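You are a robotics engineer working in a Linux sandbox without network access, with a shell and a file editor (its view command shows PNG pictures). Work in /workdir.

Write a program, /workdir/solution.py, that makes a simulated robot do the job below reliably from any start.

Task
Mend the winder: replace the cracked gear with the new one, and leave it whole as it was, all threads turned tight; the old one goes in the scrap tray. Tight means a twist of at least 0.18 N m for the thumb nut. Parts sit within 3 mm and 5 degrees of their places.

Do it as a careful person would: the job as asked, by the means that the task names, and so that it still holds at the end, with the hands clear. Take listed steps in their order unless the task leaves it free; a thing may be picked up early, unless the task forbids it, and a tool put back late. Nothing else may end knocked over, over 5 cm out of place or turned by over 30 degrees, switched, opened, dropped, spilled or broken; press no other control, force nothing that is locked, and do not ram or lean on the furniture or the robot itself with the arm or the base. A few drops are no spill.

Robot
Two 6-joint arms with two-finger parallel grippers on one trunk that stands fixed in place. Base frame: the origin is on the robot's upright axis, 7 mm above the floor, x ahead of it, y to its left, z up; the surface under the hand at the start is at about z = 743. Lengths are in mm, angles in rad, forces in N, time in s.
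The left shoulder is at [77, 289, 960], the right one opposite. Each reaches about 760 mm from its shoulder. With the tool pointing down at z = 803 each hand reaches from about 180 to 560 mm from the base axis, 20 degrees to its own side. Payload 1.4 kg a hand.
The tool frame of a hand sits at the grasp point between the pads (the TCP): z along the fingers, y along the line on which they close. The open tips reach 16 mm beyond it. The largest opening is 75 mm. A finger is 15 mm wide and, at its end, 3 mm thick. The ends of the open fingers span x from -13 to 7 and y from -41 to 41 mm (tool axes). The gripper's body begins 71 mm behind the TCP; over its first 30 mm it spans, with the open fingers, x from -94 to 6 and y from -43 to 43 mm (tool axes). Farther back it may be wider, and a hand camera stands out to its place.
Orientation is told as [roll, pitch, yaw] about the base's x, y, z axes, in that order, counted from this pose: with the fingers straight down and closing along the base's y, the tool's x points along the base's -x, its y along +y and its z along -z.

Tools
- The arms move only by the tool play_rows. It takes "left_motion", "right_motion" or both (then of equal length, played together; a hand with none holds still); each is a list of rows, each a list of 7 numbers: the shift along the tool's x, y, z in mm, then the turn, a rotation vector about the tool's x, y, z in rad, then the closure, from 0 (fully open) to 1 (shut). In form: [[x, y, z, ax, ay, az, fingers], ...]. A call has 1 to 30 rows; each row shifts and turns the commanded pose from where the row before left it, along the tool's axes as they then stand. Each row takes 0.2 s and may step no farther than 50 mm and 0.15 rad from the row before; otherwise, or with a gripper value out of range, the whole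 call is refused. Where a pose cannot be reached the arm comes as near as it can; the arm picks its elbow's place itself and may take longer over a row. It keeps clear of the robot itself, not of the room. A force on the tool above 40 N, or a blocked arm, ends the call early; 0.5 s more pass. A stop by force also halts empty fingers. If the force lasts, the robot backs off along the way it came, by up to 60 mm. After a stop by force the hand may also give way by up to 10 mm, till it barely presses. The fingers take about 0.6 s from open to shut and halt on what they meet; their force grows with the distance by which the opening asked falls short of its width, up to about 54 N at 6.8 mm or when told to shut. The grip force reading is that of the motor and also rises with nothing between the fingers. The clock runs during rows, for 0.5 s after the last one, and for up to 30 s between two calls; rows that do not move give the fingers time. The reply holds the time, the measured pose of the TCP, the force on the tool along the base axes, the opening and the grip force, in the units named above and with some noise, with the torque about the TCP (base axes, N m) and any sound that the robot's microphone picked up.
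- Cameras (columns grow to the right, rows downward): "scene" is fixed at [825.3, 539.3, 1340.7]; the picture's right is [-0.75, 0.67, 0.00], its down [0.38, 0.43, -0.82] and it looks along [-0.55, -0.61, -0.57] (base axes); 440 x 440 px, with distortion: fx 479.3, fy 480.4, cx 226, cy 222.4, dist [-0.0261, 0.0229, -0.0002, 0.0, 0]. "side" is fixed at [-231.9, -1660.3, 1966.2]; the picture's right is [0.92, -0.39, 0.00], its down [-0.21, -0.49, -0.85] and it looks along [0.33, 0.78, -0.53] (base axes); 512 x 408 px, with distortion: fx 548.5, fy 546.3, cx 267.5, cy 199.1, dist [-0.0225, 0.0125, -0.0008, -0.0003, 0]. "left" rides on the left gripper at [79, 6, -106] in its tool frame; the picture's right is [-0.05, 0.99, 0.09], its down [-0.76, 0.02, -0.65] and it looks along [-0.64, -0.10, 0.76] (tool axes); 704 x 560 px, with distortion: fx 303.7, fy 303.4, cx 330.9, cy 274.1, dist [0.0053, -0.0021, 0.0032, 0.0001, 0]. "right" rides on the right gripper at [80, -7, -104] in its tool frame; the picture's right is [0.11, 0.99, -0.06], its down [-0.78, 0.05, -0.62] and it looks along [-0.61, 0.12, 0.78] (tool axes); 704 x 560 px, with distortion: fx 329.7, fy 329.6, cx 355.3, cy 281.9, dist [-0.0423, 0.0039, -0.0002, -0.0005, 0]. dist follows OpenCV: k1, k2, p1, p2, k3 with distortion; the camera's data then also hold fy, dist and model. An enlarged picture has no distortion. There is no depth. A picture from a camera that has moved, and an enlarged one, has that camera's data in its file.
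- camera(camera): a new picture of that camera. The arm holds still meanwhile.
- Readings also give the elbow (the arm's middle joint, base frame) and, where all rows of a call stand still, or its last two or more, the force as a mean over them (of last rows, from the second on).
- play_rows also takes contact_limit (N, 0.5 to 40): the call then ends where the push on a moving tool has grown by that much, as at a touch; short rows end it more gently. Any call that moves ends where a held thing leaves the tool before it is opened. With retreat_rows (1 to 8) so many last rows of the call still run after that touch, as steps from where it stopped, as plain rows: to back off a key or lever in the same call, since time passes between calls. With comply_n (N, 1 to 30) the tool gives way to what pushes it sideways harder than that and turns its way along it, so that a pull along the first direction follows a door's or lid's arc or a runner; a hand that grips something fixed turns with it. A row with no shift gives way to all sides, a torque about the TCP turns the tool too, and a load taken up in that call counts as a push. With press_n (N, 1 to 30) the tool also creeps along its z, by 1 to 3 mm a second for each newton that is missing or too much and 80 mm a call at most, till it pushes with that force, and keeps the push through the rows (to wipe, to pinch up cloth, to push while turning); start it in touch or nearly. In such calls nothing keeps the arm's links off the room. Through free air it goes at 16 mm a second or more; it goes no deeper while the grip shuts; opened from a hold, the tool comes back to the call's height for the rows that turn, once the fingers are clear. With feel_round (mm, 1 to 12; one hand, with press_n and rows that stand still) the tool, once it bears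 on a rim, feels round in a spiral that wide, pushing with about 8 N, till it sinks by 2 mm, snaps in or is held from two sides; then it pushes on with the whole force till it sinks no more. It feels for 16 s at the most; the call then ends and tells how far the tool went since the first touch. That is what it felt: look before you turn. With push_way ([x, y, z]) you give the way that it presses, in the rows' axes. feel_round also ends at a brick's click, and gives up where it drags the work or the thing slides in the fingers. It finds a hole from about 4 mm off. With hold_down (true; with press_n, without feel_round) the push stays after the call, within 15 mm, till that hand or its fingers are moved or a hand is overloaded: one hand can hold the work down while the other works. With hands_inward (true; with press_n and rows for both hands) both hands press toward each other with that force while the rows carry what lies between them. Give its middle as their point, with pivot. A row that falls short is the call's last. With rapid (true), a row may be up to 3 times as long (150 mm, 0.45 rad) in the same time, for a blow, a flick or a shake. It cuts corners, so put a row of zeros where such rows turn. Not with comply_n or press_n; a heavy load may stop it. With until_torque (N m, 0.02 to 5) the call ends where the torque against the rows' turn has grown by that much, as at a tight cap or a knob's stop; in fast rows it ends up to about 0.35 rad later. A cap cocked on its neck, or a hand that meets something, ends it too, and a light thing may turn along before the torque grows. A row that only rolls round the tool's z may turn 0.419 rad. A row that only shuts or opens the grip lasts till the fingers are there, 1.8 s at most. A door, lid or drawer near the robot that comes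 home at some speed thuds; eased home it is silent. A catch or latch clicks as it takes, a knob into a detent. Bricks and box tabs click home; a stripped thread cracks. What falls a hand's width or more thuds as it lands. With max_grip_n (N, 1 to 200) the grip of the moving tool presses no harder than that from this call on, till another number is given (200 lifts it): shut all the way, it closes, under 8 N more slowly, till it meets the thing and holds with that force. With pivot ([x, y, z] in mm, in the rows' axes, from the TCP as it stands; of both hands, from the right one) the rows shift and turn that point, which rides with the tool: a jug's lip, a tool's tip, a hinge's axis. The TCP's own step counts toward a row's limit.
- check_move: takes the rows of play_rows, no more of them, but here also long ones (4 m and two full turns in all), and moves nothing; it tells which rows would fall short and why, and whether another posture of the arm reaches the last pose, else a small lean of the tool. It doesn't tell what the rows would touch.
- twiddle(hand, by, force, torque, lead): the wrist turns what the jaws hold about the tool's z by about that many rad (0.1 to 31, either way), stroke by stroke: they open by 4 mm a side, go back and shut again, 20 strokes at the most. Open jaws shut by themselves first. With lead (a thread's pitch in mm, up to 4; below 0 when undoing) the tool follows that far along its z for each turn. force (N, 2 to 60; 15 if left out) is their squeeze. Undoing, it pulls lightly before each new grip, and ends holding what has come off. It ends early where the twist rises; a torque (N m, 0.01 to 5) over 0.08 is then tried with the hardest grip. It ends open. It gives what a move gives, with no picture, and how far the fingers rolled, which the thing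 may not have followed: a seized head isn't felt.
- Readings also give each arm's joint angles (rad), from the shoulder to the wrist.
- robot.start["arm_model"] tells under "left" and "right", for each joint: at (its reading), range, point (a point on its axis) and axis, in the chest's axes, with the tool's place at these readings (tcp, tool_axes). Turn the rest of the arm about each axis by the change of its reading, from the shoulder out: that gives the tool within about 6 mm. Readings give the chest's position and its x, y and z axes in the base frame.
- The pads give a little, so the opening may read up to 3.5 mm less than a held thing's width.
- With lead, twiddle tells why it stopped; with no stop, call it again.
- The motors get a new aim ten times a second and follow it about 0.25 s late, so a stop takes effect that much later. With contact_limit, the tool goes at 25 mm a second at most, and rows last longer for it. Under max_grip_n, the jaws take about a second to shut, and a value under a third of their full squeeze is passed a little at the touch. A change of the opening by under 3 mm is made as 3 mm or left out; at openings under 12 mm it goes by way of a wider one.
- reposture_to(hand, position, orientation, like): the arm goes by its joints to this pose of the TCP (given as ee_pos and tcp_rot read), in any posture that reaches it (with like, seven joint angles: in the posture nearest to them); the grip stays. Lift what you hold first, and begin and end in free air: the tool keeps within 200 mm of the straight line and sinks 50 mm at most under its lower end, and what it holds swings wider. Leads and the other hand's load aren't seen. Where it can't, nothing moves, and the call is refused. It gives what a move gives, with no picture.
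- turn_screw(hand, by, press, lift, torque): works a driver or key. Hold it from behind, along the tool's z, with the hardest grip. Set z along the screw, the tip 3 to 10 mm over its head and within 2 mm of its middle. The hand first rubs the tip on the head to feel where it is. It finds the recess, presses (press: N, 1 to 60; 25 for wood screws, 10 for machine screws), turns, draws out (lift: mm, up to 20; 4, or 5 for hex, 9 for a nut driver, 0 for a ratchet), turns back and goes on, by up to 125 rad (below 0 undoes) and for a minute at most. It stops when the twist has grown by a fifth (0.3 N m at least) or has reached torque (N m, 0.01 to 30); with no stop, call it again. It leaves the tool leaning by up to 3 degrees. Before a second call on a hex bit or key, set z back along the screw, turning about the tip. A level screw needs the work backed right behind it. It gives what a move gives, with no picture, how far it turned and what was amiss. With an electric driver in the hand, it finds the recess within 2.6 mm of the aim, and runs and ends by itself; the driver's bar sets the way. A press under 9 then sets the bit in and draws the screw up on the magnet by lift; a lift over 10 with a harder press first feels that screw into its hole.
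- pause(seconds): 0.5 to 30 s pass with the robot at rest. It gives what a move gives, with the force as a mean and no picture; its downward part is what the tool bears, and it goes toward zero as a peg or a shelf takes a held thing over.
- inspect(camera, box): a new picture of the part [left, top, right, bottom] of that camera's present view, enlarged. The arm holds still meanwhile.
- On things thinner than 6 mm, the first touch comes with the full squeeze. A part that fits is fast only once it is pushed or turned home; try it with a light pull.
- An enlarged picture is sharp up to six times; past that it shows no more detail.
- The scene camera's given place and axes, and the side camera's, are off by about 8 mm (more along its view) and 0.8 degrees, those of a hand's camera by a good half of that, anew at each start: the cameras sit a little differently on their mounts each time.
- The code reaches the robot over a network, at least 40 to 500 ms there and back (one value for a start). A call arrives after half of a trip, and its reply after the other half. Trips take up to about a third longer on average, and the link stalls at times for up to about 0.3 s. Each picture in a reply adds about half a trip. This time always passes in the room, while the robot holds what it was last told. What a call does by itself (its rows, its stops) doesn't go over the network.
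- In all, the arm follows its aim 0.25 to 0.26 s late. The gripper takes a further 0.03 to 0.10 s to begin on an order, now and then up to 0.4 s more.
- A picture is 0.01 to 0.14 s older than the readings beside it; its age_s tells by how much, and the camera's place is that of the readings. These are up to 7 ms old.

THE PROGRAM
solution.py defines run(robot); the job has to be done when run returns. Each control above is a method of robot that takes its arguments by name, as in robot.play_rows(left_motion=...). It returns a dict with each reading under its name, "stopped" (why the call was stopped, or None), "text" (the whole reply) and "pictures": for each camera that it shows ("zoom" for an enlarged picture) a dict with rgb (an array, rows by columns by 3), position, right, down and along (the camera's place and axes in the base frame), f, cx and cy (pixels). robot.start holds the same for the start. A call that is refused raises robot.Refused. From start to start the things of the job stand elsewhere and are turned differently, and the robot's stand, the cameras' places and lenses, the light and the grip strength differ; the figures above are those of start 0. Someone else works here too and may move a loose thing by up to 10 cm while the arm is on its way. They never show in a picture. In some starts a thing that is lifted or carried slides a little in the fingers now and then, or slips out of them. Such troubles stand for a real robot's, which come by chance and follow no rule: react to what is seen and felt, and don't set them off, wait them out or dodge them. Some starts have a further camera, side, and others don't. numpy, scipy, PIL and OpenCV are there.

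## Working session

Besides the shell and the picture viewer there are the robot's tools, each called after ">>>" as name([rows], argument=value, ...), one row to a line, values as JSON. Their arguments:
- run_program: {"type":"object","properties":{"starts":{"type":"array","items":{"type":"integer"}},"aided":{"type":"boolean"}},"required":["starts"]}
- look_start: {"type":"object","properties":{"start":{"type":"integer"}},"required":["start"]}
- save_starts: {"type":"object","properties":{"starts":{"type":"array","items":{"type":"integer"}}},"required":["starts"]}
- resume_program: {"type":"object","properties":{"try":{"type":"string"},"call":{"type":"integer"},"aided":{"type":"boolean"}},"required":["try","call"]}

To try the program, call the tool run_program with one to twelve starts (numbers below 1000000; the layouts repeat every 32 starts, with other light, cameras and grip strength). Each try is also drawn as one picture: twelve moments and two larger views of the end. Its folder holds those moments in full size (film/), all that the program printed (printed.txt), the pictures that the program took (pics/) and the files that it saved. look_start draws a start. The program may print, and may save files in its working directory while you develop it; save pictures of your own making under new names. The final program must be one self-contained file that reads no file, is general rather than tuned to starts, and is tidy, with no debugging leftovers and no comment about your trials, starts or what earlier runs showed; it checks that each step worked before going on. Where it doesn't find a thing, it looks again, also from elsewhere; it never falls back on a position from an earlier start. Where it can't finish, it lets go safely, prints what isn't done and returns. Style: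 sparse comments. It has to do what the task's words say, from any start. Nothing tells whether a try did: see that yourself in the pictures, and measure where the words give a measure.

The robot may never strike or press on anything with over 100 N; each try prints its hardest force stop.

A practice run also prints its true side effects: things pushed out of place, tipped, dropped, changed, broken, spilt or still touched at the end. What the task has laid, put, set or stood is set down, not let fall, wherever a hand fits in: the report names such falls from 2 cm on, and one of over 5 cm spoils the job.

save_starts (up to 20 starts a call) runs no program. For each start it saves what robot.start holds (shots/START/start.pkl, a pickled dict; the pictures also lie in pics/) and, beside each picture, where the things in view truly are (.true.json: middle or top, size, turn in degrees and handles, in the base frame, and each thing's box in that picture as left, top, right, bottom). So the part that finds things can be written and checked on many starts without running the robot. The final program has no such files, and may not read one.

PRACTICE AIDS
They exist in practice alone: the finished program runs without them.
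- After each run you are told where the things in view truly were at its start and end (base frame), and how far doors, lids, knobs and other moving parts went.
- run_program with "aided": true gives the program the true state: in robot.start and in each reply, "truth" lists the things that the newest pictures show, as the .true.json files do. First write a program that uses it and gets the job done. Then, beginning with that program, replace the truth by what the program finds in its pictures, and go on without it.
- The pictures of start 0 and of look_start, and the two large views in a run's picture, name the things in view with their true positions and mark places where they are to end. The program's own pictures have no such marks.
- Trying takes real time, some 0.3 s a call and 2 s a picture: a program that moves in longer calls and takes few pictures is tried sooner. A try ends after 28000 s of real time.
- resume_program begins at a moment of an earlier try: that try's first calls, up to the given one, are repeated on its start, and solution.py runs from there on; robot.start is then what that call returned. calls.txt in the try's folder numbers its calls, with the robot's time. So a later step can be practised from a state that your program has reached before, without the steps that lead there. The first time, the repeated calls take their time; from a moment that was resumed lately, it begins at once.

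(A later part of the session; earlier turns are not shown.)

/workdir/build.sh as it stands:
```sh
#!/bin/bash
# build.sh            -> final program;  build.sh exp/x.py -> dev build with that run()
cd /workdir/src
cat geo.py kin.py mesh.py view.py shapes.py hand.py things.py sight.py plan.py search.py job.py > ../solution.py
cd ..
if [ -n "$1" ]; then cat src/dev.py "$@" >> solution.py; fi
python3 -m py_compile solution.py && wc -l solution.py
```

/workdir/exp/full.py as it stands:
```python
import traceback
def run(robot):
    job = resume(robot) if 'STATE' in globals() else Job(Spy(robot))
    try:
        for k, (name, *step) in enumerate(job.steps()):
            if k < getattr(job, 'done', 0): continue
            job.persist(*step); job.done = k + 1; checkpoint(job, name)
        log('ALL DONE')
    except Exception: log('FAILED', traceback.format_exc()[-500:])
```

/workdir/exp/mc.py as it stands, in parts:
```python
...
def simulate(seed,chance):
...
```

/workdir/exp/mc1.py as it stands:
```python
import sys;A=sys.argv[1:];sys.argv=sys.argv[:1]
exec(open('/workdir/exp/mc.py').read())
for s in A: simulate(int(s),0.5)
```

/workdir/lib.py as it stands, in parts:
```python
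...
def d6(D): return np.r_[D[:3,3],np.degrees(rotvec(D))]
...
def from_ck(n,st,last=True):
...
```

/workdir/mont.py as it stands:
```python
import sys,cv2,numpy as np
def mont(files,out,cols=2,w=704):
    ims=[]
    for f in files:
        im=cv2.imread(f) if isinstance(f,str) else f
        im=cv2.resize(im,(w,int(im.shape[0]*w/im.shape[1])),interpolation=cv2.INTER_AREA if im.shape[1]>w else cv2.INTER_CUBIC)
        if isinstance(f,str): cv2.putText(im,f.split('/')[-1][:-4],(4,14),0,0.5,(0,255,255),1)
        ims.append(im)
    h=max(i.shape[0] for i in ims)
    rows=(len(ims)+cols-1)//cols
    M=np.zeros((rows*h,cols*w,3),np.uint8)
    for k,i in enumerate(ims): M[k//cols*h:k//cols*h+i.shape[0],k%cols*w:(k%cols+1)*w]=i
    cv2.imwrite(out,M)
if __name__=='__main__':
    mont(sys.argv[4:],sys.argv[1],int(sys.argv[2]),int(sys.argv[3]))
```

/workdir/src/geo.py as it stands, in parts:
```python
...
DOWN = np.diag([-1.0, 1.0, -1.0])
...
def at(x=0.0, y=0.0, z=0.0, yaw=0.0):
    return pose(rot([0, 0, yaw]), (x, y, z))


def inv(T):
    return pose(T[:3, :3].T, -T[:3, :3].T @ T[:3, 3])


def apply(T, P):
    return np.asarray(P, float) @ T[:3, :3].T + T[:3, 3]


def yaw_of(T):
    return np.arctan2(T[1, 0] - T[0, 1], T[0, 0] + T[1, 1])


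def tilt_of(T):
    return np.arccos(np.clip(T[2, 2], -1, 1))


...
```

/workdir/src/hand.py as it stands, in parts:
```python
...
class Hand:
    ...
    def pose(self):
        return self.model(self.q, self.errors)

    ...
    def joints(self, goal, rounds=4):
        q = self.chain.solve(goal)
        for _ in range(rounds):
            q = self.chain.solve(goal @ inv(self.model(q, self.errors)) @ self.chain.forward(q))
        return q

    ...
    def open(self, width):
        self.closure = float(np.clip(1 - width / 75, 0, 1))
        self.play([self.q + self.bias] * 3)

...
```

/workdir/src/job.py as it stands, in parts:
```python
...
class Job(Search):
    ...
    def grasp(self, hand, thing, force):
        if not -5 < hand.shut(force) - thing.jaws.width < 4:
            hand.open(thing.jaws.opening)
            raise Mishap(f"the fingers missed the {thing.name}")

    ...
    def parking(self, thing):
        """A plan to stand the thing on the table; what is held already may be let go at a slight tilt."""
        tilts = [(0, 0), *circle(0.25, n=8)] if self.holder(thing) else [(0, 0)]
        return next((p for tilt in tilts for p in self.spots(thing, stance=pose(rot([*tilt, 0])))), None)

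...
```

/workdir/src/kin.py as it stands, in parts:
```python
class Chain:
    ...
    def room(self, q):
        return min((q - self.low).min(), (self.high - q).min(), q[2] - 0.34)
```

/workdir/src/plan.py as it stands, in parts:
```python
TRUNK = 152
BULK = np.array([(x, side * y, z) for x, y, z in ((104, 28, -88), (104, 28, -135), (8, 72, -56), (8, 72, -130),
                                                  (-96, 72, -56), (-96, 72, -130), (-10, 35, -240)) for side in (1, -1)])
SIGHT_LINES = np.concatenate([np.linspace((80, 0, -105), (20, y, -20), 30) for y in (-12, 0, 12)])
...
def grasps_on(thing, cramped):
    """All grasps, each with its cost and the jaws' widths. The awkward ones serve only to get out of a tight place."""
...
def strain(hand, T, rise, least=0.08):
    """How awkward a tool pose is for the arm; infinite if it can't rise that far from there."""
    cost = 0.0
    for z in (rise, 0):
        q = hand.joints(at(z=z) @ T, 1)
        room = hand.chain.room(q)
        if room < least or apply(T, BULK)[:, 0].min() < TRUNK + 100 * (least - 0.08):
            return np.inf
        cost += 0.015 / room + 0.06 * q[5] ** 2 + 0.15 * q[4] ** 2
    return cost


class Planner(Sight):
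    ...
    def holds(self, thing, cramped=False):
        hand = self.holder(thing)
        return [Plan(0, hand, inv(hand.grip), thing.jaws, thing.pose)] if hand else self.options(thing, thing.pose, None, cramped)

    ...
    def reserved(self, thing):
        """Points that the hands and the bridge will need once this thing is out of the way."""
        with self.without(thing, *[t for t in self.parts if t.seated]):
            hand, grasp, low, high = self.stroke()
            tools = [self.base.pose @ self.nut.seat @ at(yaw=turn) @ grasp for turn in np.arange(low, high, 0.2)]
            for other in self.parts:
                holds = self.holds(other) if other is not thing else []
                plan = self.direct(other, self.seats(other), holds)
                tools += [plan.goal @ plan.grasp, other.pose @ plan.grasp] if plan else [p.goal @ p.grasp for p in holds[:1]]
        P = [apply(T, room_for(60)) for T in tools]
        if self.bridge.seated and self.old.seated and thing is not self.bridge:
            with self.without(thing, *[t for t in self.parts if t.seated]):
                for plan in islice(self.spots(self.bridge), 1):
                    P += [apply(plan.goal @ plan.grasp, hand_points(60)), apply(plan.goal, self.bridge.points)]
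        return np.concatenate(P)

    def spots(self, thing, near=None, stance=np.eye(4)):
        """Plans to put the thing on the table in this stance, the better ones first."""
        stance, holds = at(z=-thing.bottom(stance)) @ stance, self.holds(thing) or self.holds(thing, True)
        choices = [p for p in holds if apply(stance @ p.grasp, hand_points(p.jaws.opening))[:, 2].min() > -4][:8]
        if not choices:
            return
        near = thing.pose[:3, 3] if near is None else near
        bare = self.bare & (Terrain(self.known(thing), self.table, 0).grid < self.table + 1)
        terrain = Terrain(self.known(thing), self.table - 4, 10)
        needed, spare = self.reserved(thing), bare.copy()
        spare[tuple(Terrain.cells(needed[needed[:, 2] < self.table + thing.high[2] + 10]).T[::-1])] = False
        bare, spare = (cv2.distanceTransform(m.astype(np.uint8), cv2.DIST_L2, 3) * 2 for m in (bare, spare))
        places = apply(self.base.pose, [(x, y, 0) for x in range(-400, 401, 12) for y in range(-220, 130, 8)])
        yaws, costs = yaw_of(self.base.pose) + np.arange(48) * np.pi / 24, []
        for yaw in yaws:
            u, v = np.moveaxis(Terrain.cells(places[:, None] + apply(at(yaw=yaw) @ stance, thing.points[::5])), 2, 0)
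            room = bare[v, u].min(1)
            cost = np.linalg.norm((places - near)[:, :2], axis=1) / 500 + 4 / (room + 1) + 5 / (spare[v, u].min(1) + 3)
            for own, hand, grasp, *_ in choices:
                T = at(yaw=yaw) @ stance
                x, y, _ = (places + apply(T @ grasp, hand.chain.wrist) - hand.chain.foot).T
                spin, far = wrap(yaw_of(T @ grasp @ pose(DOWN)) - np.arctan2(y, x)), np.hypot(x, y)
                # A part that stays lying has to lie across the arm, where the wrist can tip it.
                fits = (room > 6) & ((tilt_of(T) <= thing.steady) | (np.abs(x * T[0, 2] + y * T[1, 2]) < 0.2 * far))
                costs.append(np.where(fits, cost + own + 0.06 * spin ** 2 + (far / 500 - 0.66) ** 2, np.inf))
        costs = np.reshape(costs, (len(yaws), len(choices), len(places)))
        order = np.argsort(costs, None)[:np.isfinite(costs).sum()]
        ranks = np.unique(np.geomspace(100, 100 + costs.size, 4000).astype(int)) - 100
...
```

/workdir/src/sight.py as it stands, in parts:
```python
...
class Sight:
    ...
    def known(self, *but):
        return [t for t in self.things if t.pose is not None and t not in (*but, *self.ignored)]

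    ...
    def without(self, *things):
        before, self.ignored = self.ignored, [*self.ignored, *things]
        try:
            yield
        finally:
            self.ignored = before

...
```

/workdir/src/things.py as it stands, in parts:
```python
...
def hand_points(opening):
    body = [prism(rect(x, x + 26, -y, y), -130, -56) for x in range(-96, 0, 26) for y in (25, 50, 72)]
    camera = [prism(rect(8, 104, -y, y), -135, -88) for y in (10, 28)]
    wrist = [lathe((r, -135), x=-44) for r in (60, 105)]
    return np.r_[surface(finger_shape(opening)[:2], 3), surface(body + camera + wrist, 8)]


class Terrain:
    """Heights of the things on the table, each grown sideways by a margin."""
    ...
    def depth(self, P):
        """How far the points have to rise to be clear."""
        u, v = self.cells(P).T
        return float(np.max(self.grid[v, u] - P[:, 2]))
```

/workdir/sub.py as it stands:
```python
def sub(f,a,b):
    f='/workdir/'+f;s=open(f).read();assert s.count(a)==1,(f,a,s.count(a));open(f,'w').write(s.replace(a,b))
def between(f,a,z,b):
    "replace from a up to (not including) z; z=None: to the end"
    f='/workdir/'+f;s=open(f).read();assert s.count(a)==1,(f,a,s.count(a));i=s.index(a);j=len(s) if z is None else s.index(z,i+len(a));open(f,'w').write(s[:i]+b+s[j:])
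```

```bash
cd /workdir && cat > /tmp/b.py <<'E'
import sys;A=sys.argv[1:];sys.argv=sys.argv[:1]
exec(open('/workdir/exp/mc.py').read())
for a in A:
    s,n=a.split(':');B=simulate(int(s),0.5);t=getattr(B,n);print(t.pose[:3,3],len(B.holds(t)),len(B.holds(t,True)))
    others=Terrain(B.known(t),B.table,2);R=[]
    for c,G,j in grasps_on(t,True):
        for h in B.hands:
            T=t.pose@G;room=min(h.chain.room(h.joints(at(z=z)@T,1)) for z in(0,20));tr=apply(T,BULK)[:,0].min();d=others.depth(apply(T,hand_points(j.opening)));d2=others.depth(apply(T,SIGHT_LINES))
            R.append((max(0,.04-room)*200+max(0,148-tr)+max(0,d)+max(0,d2),h.side,room,tr,d,d2,tilt_of(G@pose(DOWN)),yaw_of(T@pose(DOWN)),h.joints(T,1)))
    for r in sorted(R,key=lambda r:r[0])[:3]: print(r[1],np.array([r[0],*r[2:-1]]),r[-1])
print(h.chain.low,h.chain.high)
E
export OMP_NUM_THREADS=1 OPENBLAS_NUM_THREADS=1; (./py /tmp/b.py 4:nut & ./py /tmp/b.py 37:bridge 39:nut 13:new; wait) 2>&1 | cut -c1-170 | head -30
```

```text
37 s15 | cone r17 | crank r26 | stroke r 3.2 | bridg r9 | crack l34 | new g r17 | MOVE bridg | MOVE bridg | !!!there is no room to move the bridge t13
[ 607.08 -387.24  758.41] 0 0
left [ 22.93  -0.07 539.75  -1.   -43.43   0.3   -0.89] [-0.9  -0.16  0.27  0.2  -0.    0.01]
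right [ 22.93  -0.07 539.75  -1.   -43.43   0.3   -0.89] [-0.26 -0.18  0.27  0.16  0.18 -0.61]
left [ 22.93  -0.07 529.16  -1.   -40.66   0.15  -0.89] [-0.9  -0.18  0.27  0.06 -0.    0.01]
39 s4 | cone r17 | crank r26 | stroke l 3.2 | bridg r17 | crack l26 | MOVE new g | new g r43 | bridg r9 | MOVE thumb | !!!there is no room to move the thumb nut t15
[172.27 209.42 754.04] 0 0
left [ 22.42   0.64 137.66  12.08 -50.07   0.6    0.1 ] [-0.3  -0.94  2.01 -0.51 -0.22  0.34]
left [ 26.63   0.71 132.45  11.08 -50.07   0.6    0.36] [-0.18 -0.98  2.09 -0.58 -0.29  0.46]
left [ 28.21   0.6  152.62  28.21 -49.88   0.75   0.36] [-0.15 -0.83  1.97 -0.46 -0.34  0.39]
13 s0 | cone r17 | crank r17 | stroke r 3.2 | bridg r17 | crack r34 | MOVE new g | MOVE new g | !!!there is no room to move the new gear t16
[ 731.38 -360.67  751.94] 0 0
right [ 22.93  -0.07 652.96 -10.65 -44.11   0.3    1.45] [-0.11 -0.23  0.27 -0.04  0.3   1.56]
right [ 22.93  -0.07 650.72 -14.16 -40.04   0.45   1.45] [-0.15 -0.23  0.27 -0.03  0.45  1.61]
right [ 22.93  -0.07 648.7  -14.16 -35.4    0.6    1.45] [-0.19 -0.22  0.27 -0.01  0.6   1.66]
[-2.58 -3.11 -0.21 -2.87 -1.54 -2.06] [3.02 0.49 2.81 0.21 1.54 2.06]
4 s13 | cone r17 | crank l17 | stroke l 3.2 | bridg r9 | crack r17 | new g r17 | bridg r9 | MOVE thumb | MOVE thumb | MOVE crank | crank r17 | crank l17 | crank l17 | cra
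[198.51  92.39 744.4 ] 0 0
left [  5.18   0.47 142.82  -2.52 -49.25   0.45  -1.11] [-1.02 -0.75  1.51 -0.32  0.04 -0.08]
left [  5.98   0.53 145.98   3.96 -49.25   0.45   0.99] [-0.51 -1.15  2.29 -1.1  -0.45  1.48]
right [  8.36   0.18 154.05   8.36  -2.49   0.75   2.82] [ 1.02 -0.66  1.22 -0.35  0.73  1.88]
[-2.58 -3.11 -0.21 -2.87 -1.54 -2.06] [3.02 0.49 2.81 0.21 1.54 2.06]
```

```bash
cd /workdir && ls shots/*/pics/*side.png | head; ./py mont.py /tmp/m.png 3 520 start0/pics/000_scene.png start0/pics/000_side.png $(ls shots/*/pics/*side.png | sed -n 2,5p)
```

```text
shots/0/pics/000_side.png
shots/1/pics/000_side.png
shots/10/pics/000_side.png
shots/11/pics/000_side.png
shots/12/pics/000_side.png
shots/13/pics/000_side.png
shots/14/pics/000_side.png
shots/15/pics/000_side.png
shots/2/pics/000_side.png
shots/3/pics/000_side.png
```

View /tmp/m.png

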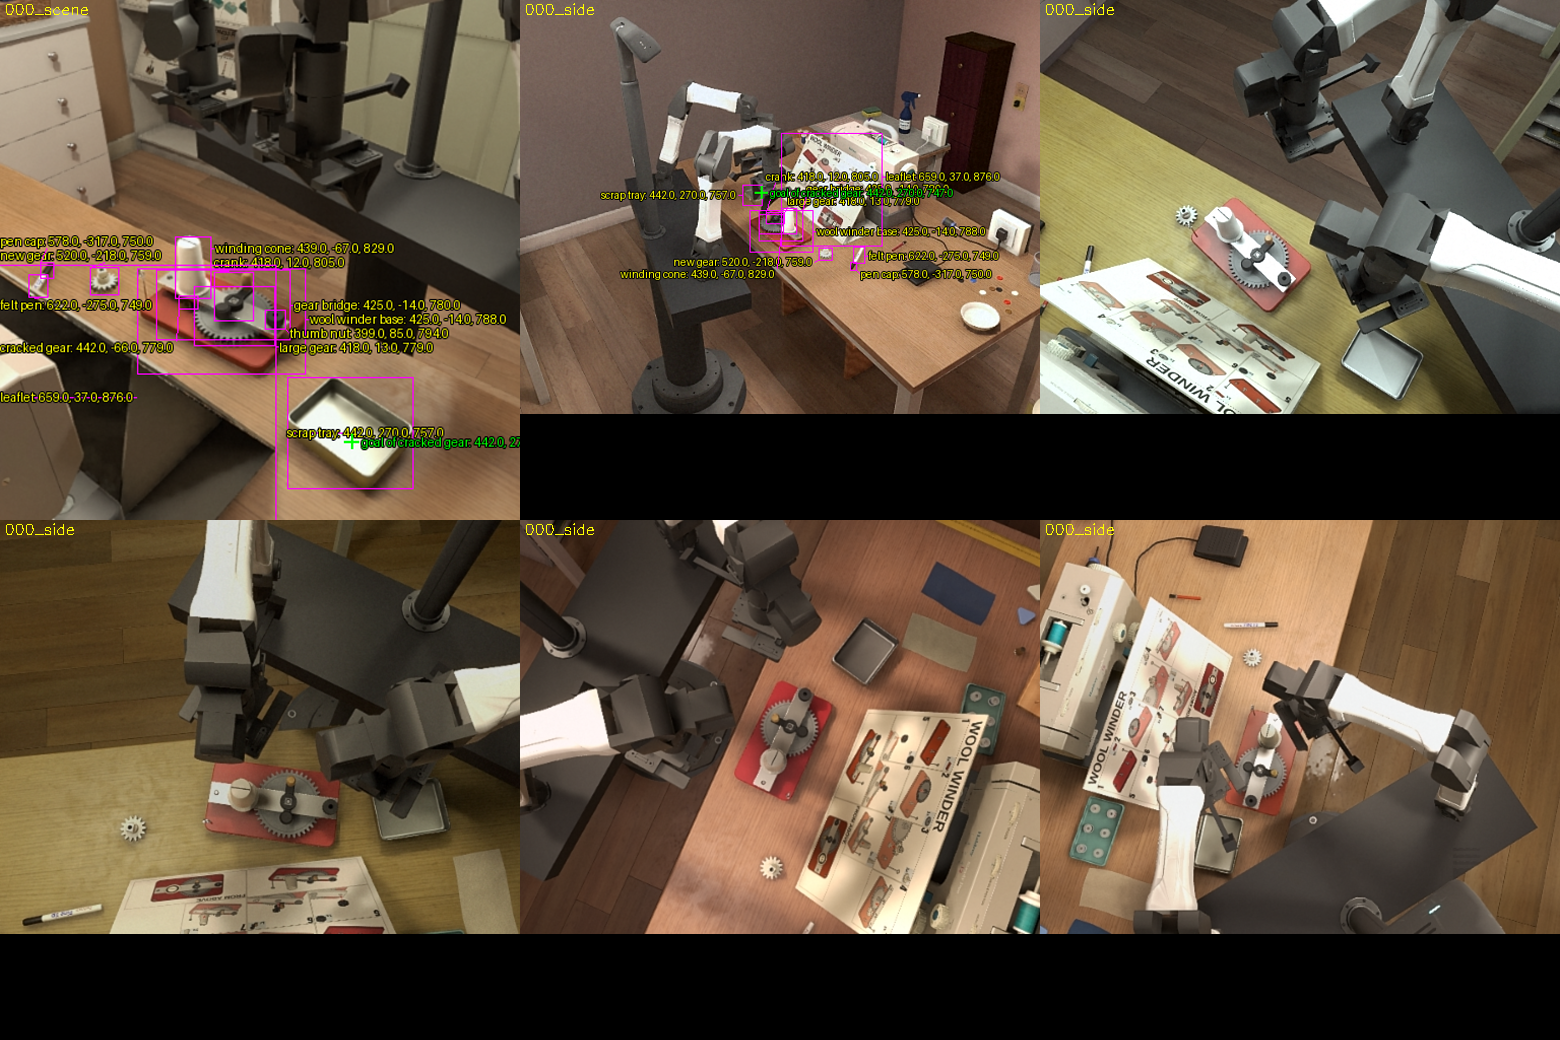

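```bash
cd /workdir && cat > /tmp/e.py <<'E'
from sub import *
f='src/plan.py'
sub(f,'TRUNK + 100 * (least - 0.08)','TRUNK + 200 * (least - 0.08)')
sub(f,'holds = self.holds(other) if other is not thing else []','holds = [] if other is thing else self.holds(other) or self.holds(other, True)')
sub(f,'''            for own, hand, grasp, *_ in choices:''','''            cost += np.maximum(0, TRUNK + 170 - places[:, 0]) / 200
            for own, hand, grasp, *_ in choices:''')
E
./py /tmp/e.py; rm -f /tmp/mc*.png; export OMP_NUM_THREADS=1 OPENBLAS_NUM_THREADS=1; (./py exp/mc.py x 100 180 0 > /tmp/mc0.txt 2>&1 & ./py exp/mc.py x 180 260 0 > /tmp/mc1.txt 2>&1; wait); cat /tmp/mc0.txt /tmp/mc1.txt | grep -E '!!!|Error' | cut -c1-300 | head -40
```

```text
Still running in the background as job /tmp/bash_jobs.1000/1871281d4f62 (pid 7350).
```

```bash
sleep 60; cat /tmp/mc0.txt /tmp/mc1.txt | wc -l; cat /tmp/mc0.txt /tmp/mc1.txt | grep -E '!!!|Error|\*|TILT' | cut -c1-300 | head -40;  cat /tmp/mc0.txt /tmp/mc1.txt | grep -oE "stroke . [0-9.]+" | sort | uniq -c | sort -k4 | head -8
```

```text
160
185 s6 | cone r34 | crank r17 | stroke l 3.2 | thumb l17 | thumb l17 | thumb l17 | !!!there is no room for the bridge t48
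      6 stroke l 2.4
      2 stroke l 2.6
      2 stroke r 2.6
      4 stroke l 2.8
      2 stroke l 3.1
     54 stroke r 3.2
    249 stroke l 3.2
```

```bash
cd /workdir && cat > /tmp/a.py <<'E'
import sys;sys.argv=sys.argv[:1]
exec(open('/workdir/exp/mc.py').read())
B=simulate(185,0)
print(d6(inv(B.base.pose)@B.nut.pose))
with B.without(B.nut):
    H=B.holds(B.bridge);print([(p.hand.side,round(p.cost,2),round(tilt_of(p.grasp@pose(DOWN)),2)) for p in H])
    for p in B.spots(B.bridge): print(p.hand.side,round(p.cost,2),d6(inv(B.base.pose)@p.goal))
with B.without(B.nut,B.cone,B.crank):
    for p in B.spots(B.bridge): print(' all',p.hand.side,round(p.cost,2),d6(inv(B.base.pose)@p.goal))
for p in islice(B.spots(B.nut),5): print('nut',p.hand.side,round(p.cost,2),d6(inv(B.base.pose)@p.goal))
E
./py /tmp/a.py | head -50
```

```text
185 s6 | cone r34 | crank r17 | stroke l 3.2 | thumb l17 | thumb l17 | thumb l17 | !!!there is no room for the bridge t49
[-172.   -68.     0.    -0.    -0.   -97.5]
[('left', np.float64(0.06), np.float64(0.3)), ('left', np.float64(0.12), np.float64(0.45)), ('left', np.float64(0.28), np.float64(0.6)), ('right', np.float64(0.84), np.float64(0.6))]
left 1.65 [-136. -108.    0.    0.    0.    0.]
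right 3.04 [-172. -108.    0.    0.    0.  180.]
left 2.79 [-160. -108.    0.    0.    0.    0.]
 all left 1.65 [-136. -108.    0.    0.    0.    0.]
 all right 2.29 [296.  -84.    0.    0.    0.    7.5]
 all right 2.39 [308.  -84.    0.    0.    0.    7.5]
 all right 2.34 [296.  -60.    0.    0.    0.   22.5]
 all right 2.39 [296. -68.   0.   0.   0.  15.]
 all right 2.44 [260. -92.   0.   0.   0.   0.]
 all right 2.46 [284.  -84.    0.    0.    0.    7.5]
 all right 2.41 [284. -52.   0.   0.   0.  30.]
 all right 2.49 [284.  -60.    0.    0.    0.   22.5]
 all right 2.57 [284. -68.   0.   0.   0.  15.]
 all right 2.67 [ 296. -108.    0.    0.    0.    0.]
 all right 2.63 [272. -52.   0.   0.   0.  30.]
 all right 2.83 [272. -68.   0.   0.   0.  15.]
 all right 3.09 [ 212. -108.    0.    0.    0.    0.]
nut left 0.81 [-172.   -68.     0.    -0.    -0.   -97.5]
nut right 0.85 [-172.   -60.     0.    -0.    -0.  -112.5]
nut right 0.89 [-184.   -60.     0.    -0.    -0.  -112.5]
nut right 0.93 [-172.  -60.    0.   -0.   -0. -105.]
nut left 0.97 [-244.   124.     0.     0.     0.   -67.5]
```

View /tmp/mc185.png

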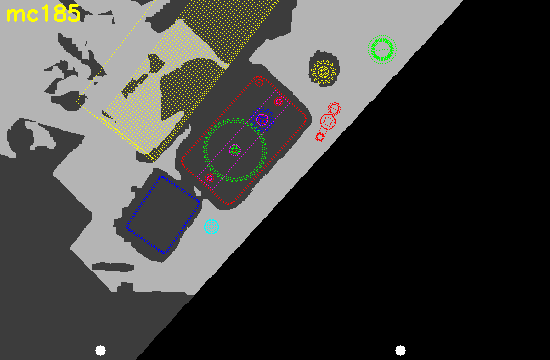

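```bash
cd /workdir && cat > /tmp/e.py <<'E'
from sub import *
f='src/plan.py'
sub(f,'needed, spare = self.reserved(thing), bare.copy()','needed, spare = self.reserved(thing), np.ones_like(bare)')
sub(f,'''            room = bare[v, u].min(1)
            cost = np.linalg.norm((places - near)[:, :2], axis=1) / 500 + 4 / (room + 1) + 5 / (spare[v, u].min(1) + 3)
            cost += np.maximum(0, TRUNK + 170 - places[:, 0]) / 200
''','''            room, clear = bare[v, u].min(1), spare[v, u].min(1)
            cost = remote + 7 / (room + 2) + 5 / (clear + 3) + 2 * (clear < 13)
''')
sub(f,'''        yaws, costs =''','''        remote = np.linalg.norm((places - near)[:, :2], axis=1) / 500 + np.maximum(0, TRUNK + 170 - places[:, 0]) / 200
        yaws, costs =''')
E
./py /tmp/e.py; cat > /tmp/a.py <<'E'
from lib import *
B=from_ck(23,39)
t=time.time();p=B.parking(B.nut);print(p and d6(inv(B.base.pose)@p.goal),time.time()-t)
B=from_ck(23,42)
t=time.time();p=B.parking(B.crank);print(p and (p.jaws,d6(inv(B.base.pose)@p.goal)),time.time()-t)
E
export OMP_NUM_THREADS=1 OPENBLAS_NUM_THREADS=1; (./py /tmp/a.py & ./py exp/mc1.py 185 9 4; wait) | cut -c1-300 | head
```

```text
[-172.     60.      2.2     9.45   10.78    7.46] 7.237376928329468
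(Jaws(width=16, opening=28), array([ 176. ,  -20. ,    0. ,   -0. ,   -0. , -172.5])) 2.5884761810302734
185 s6 | cone r34 | crank r17 | stroke l 3.2 | bridg l17 | crack r26 | MOVE new g | MOVE new g | new g r43 | MOVE bridg | bridg l0 | bridg l17 | thumb l17 | stroke l 3.2 | crank r17 | cone r34 t14
9 s6 | cone r26 | crank l17 | stroke l 3.2 | bridg l17 | crack l17 | new g r26 | bridg l17 | thumb l17 | stroke l 3.2 | crank l17 | cone r26 t12
4 s13 | cone r17 | crank r9 | stroke l 3.2 | bridg r9 | crack r17 | new g r17 | bridg r9 | MOVE thumb | thumb l26 | stroke l 3.2 | crank r9 | cone r17 t15
```

```bash
cd /workdir; ./build.sh exp/full.py; rm -rf /tmp/mcsrc; export OMP_NUM_THREADS=1 OPENBLAS_NUM_THREADS=1; nohup ./py exp/mc.py x 300 400 0.5 > /tmp/mc0.txt 2>&1 &
```

```text
1895 solution.py
```

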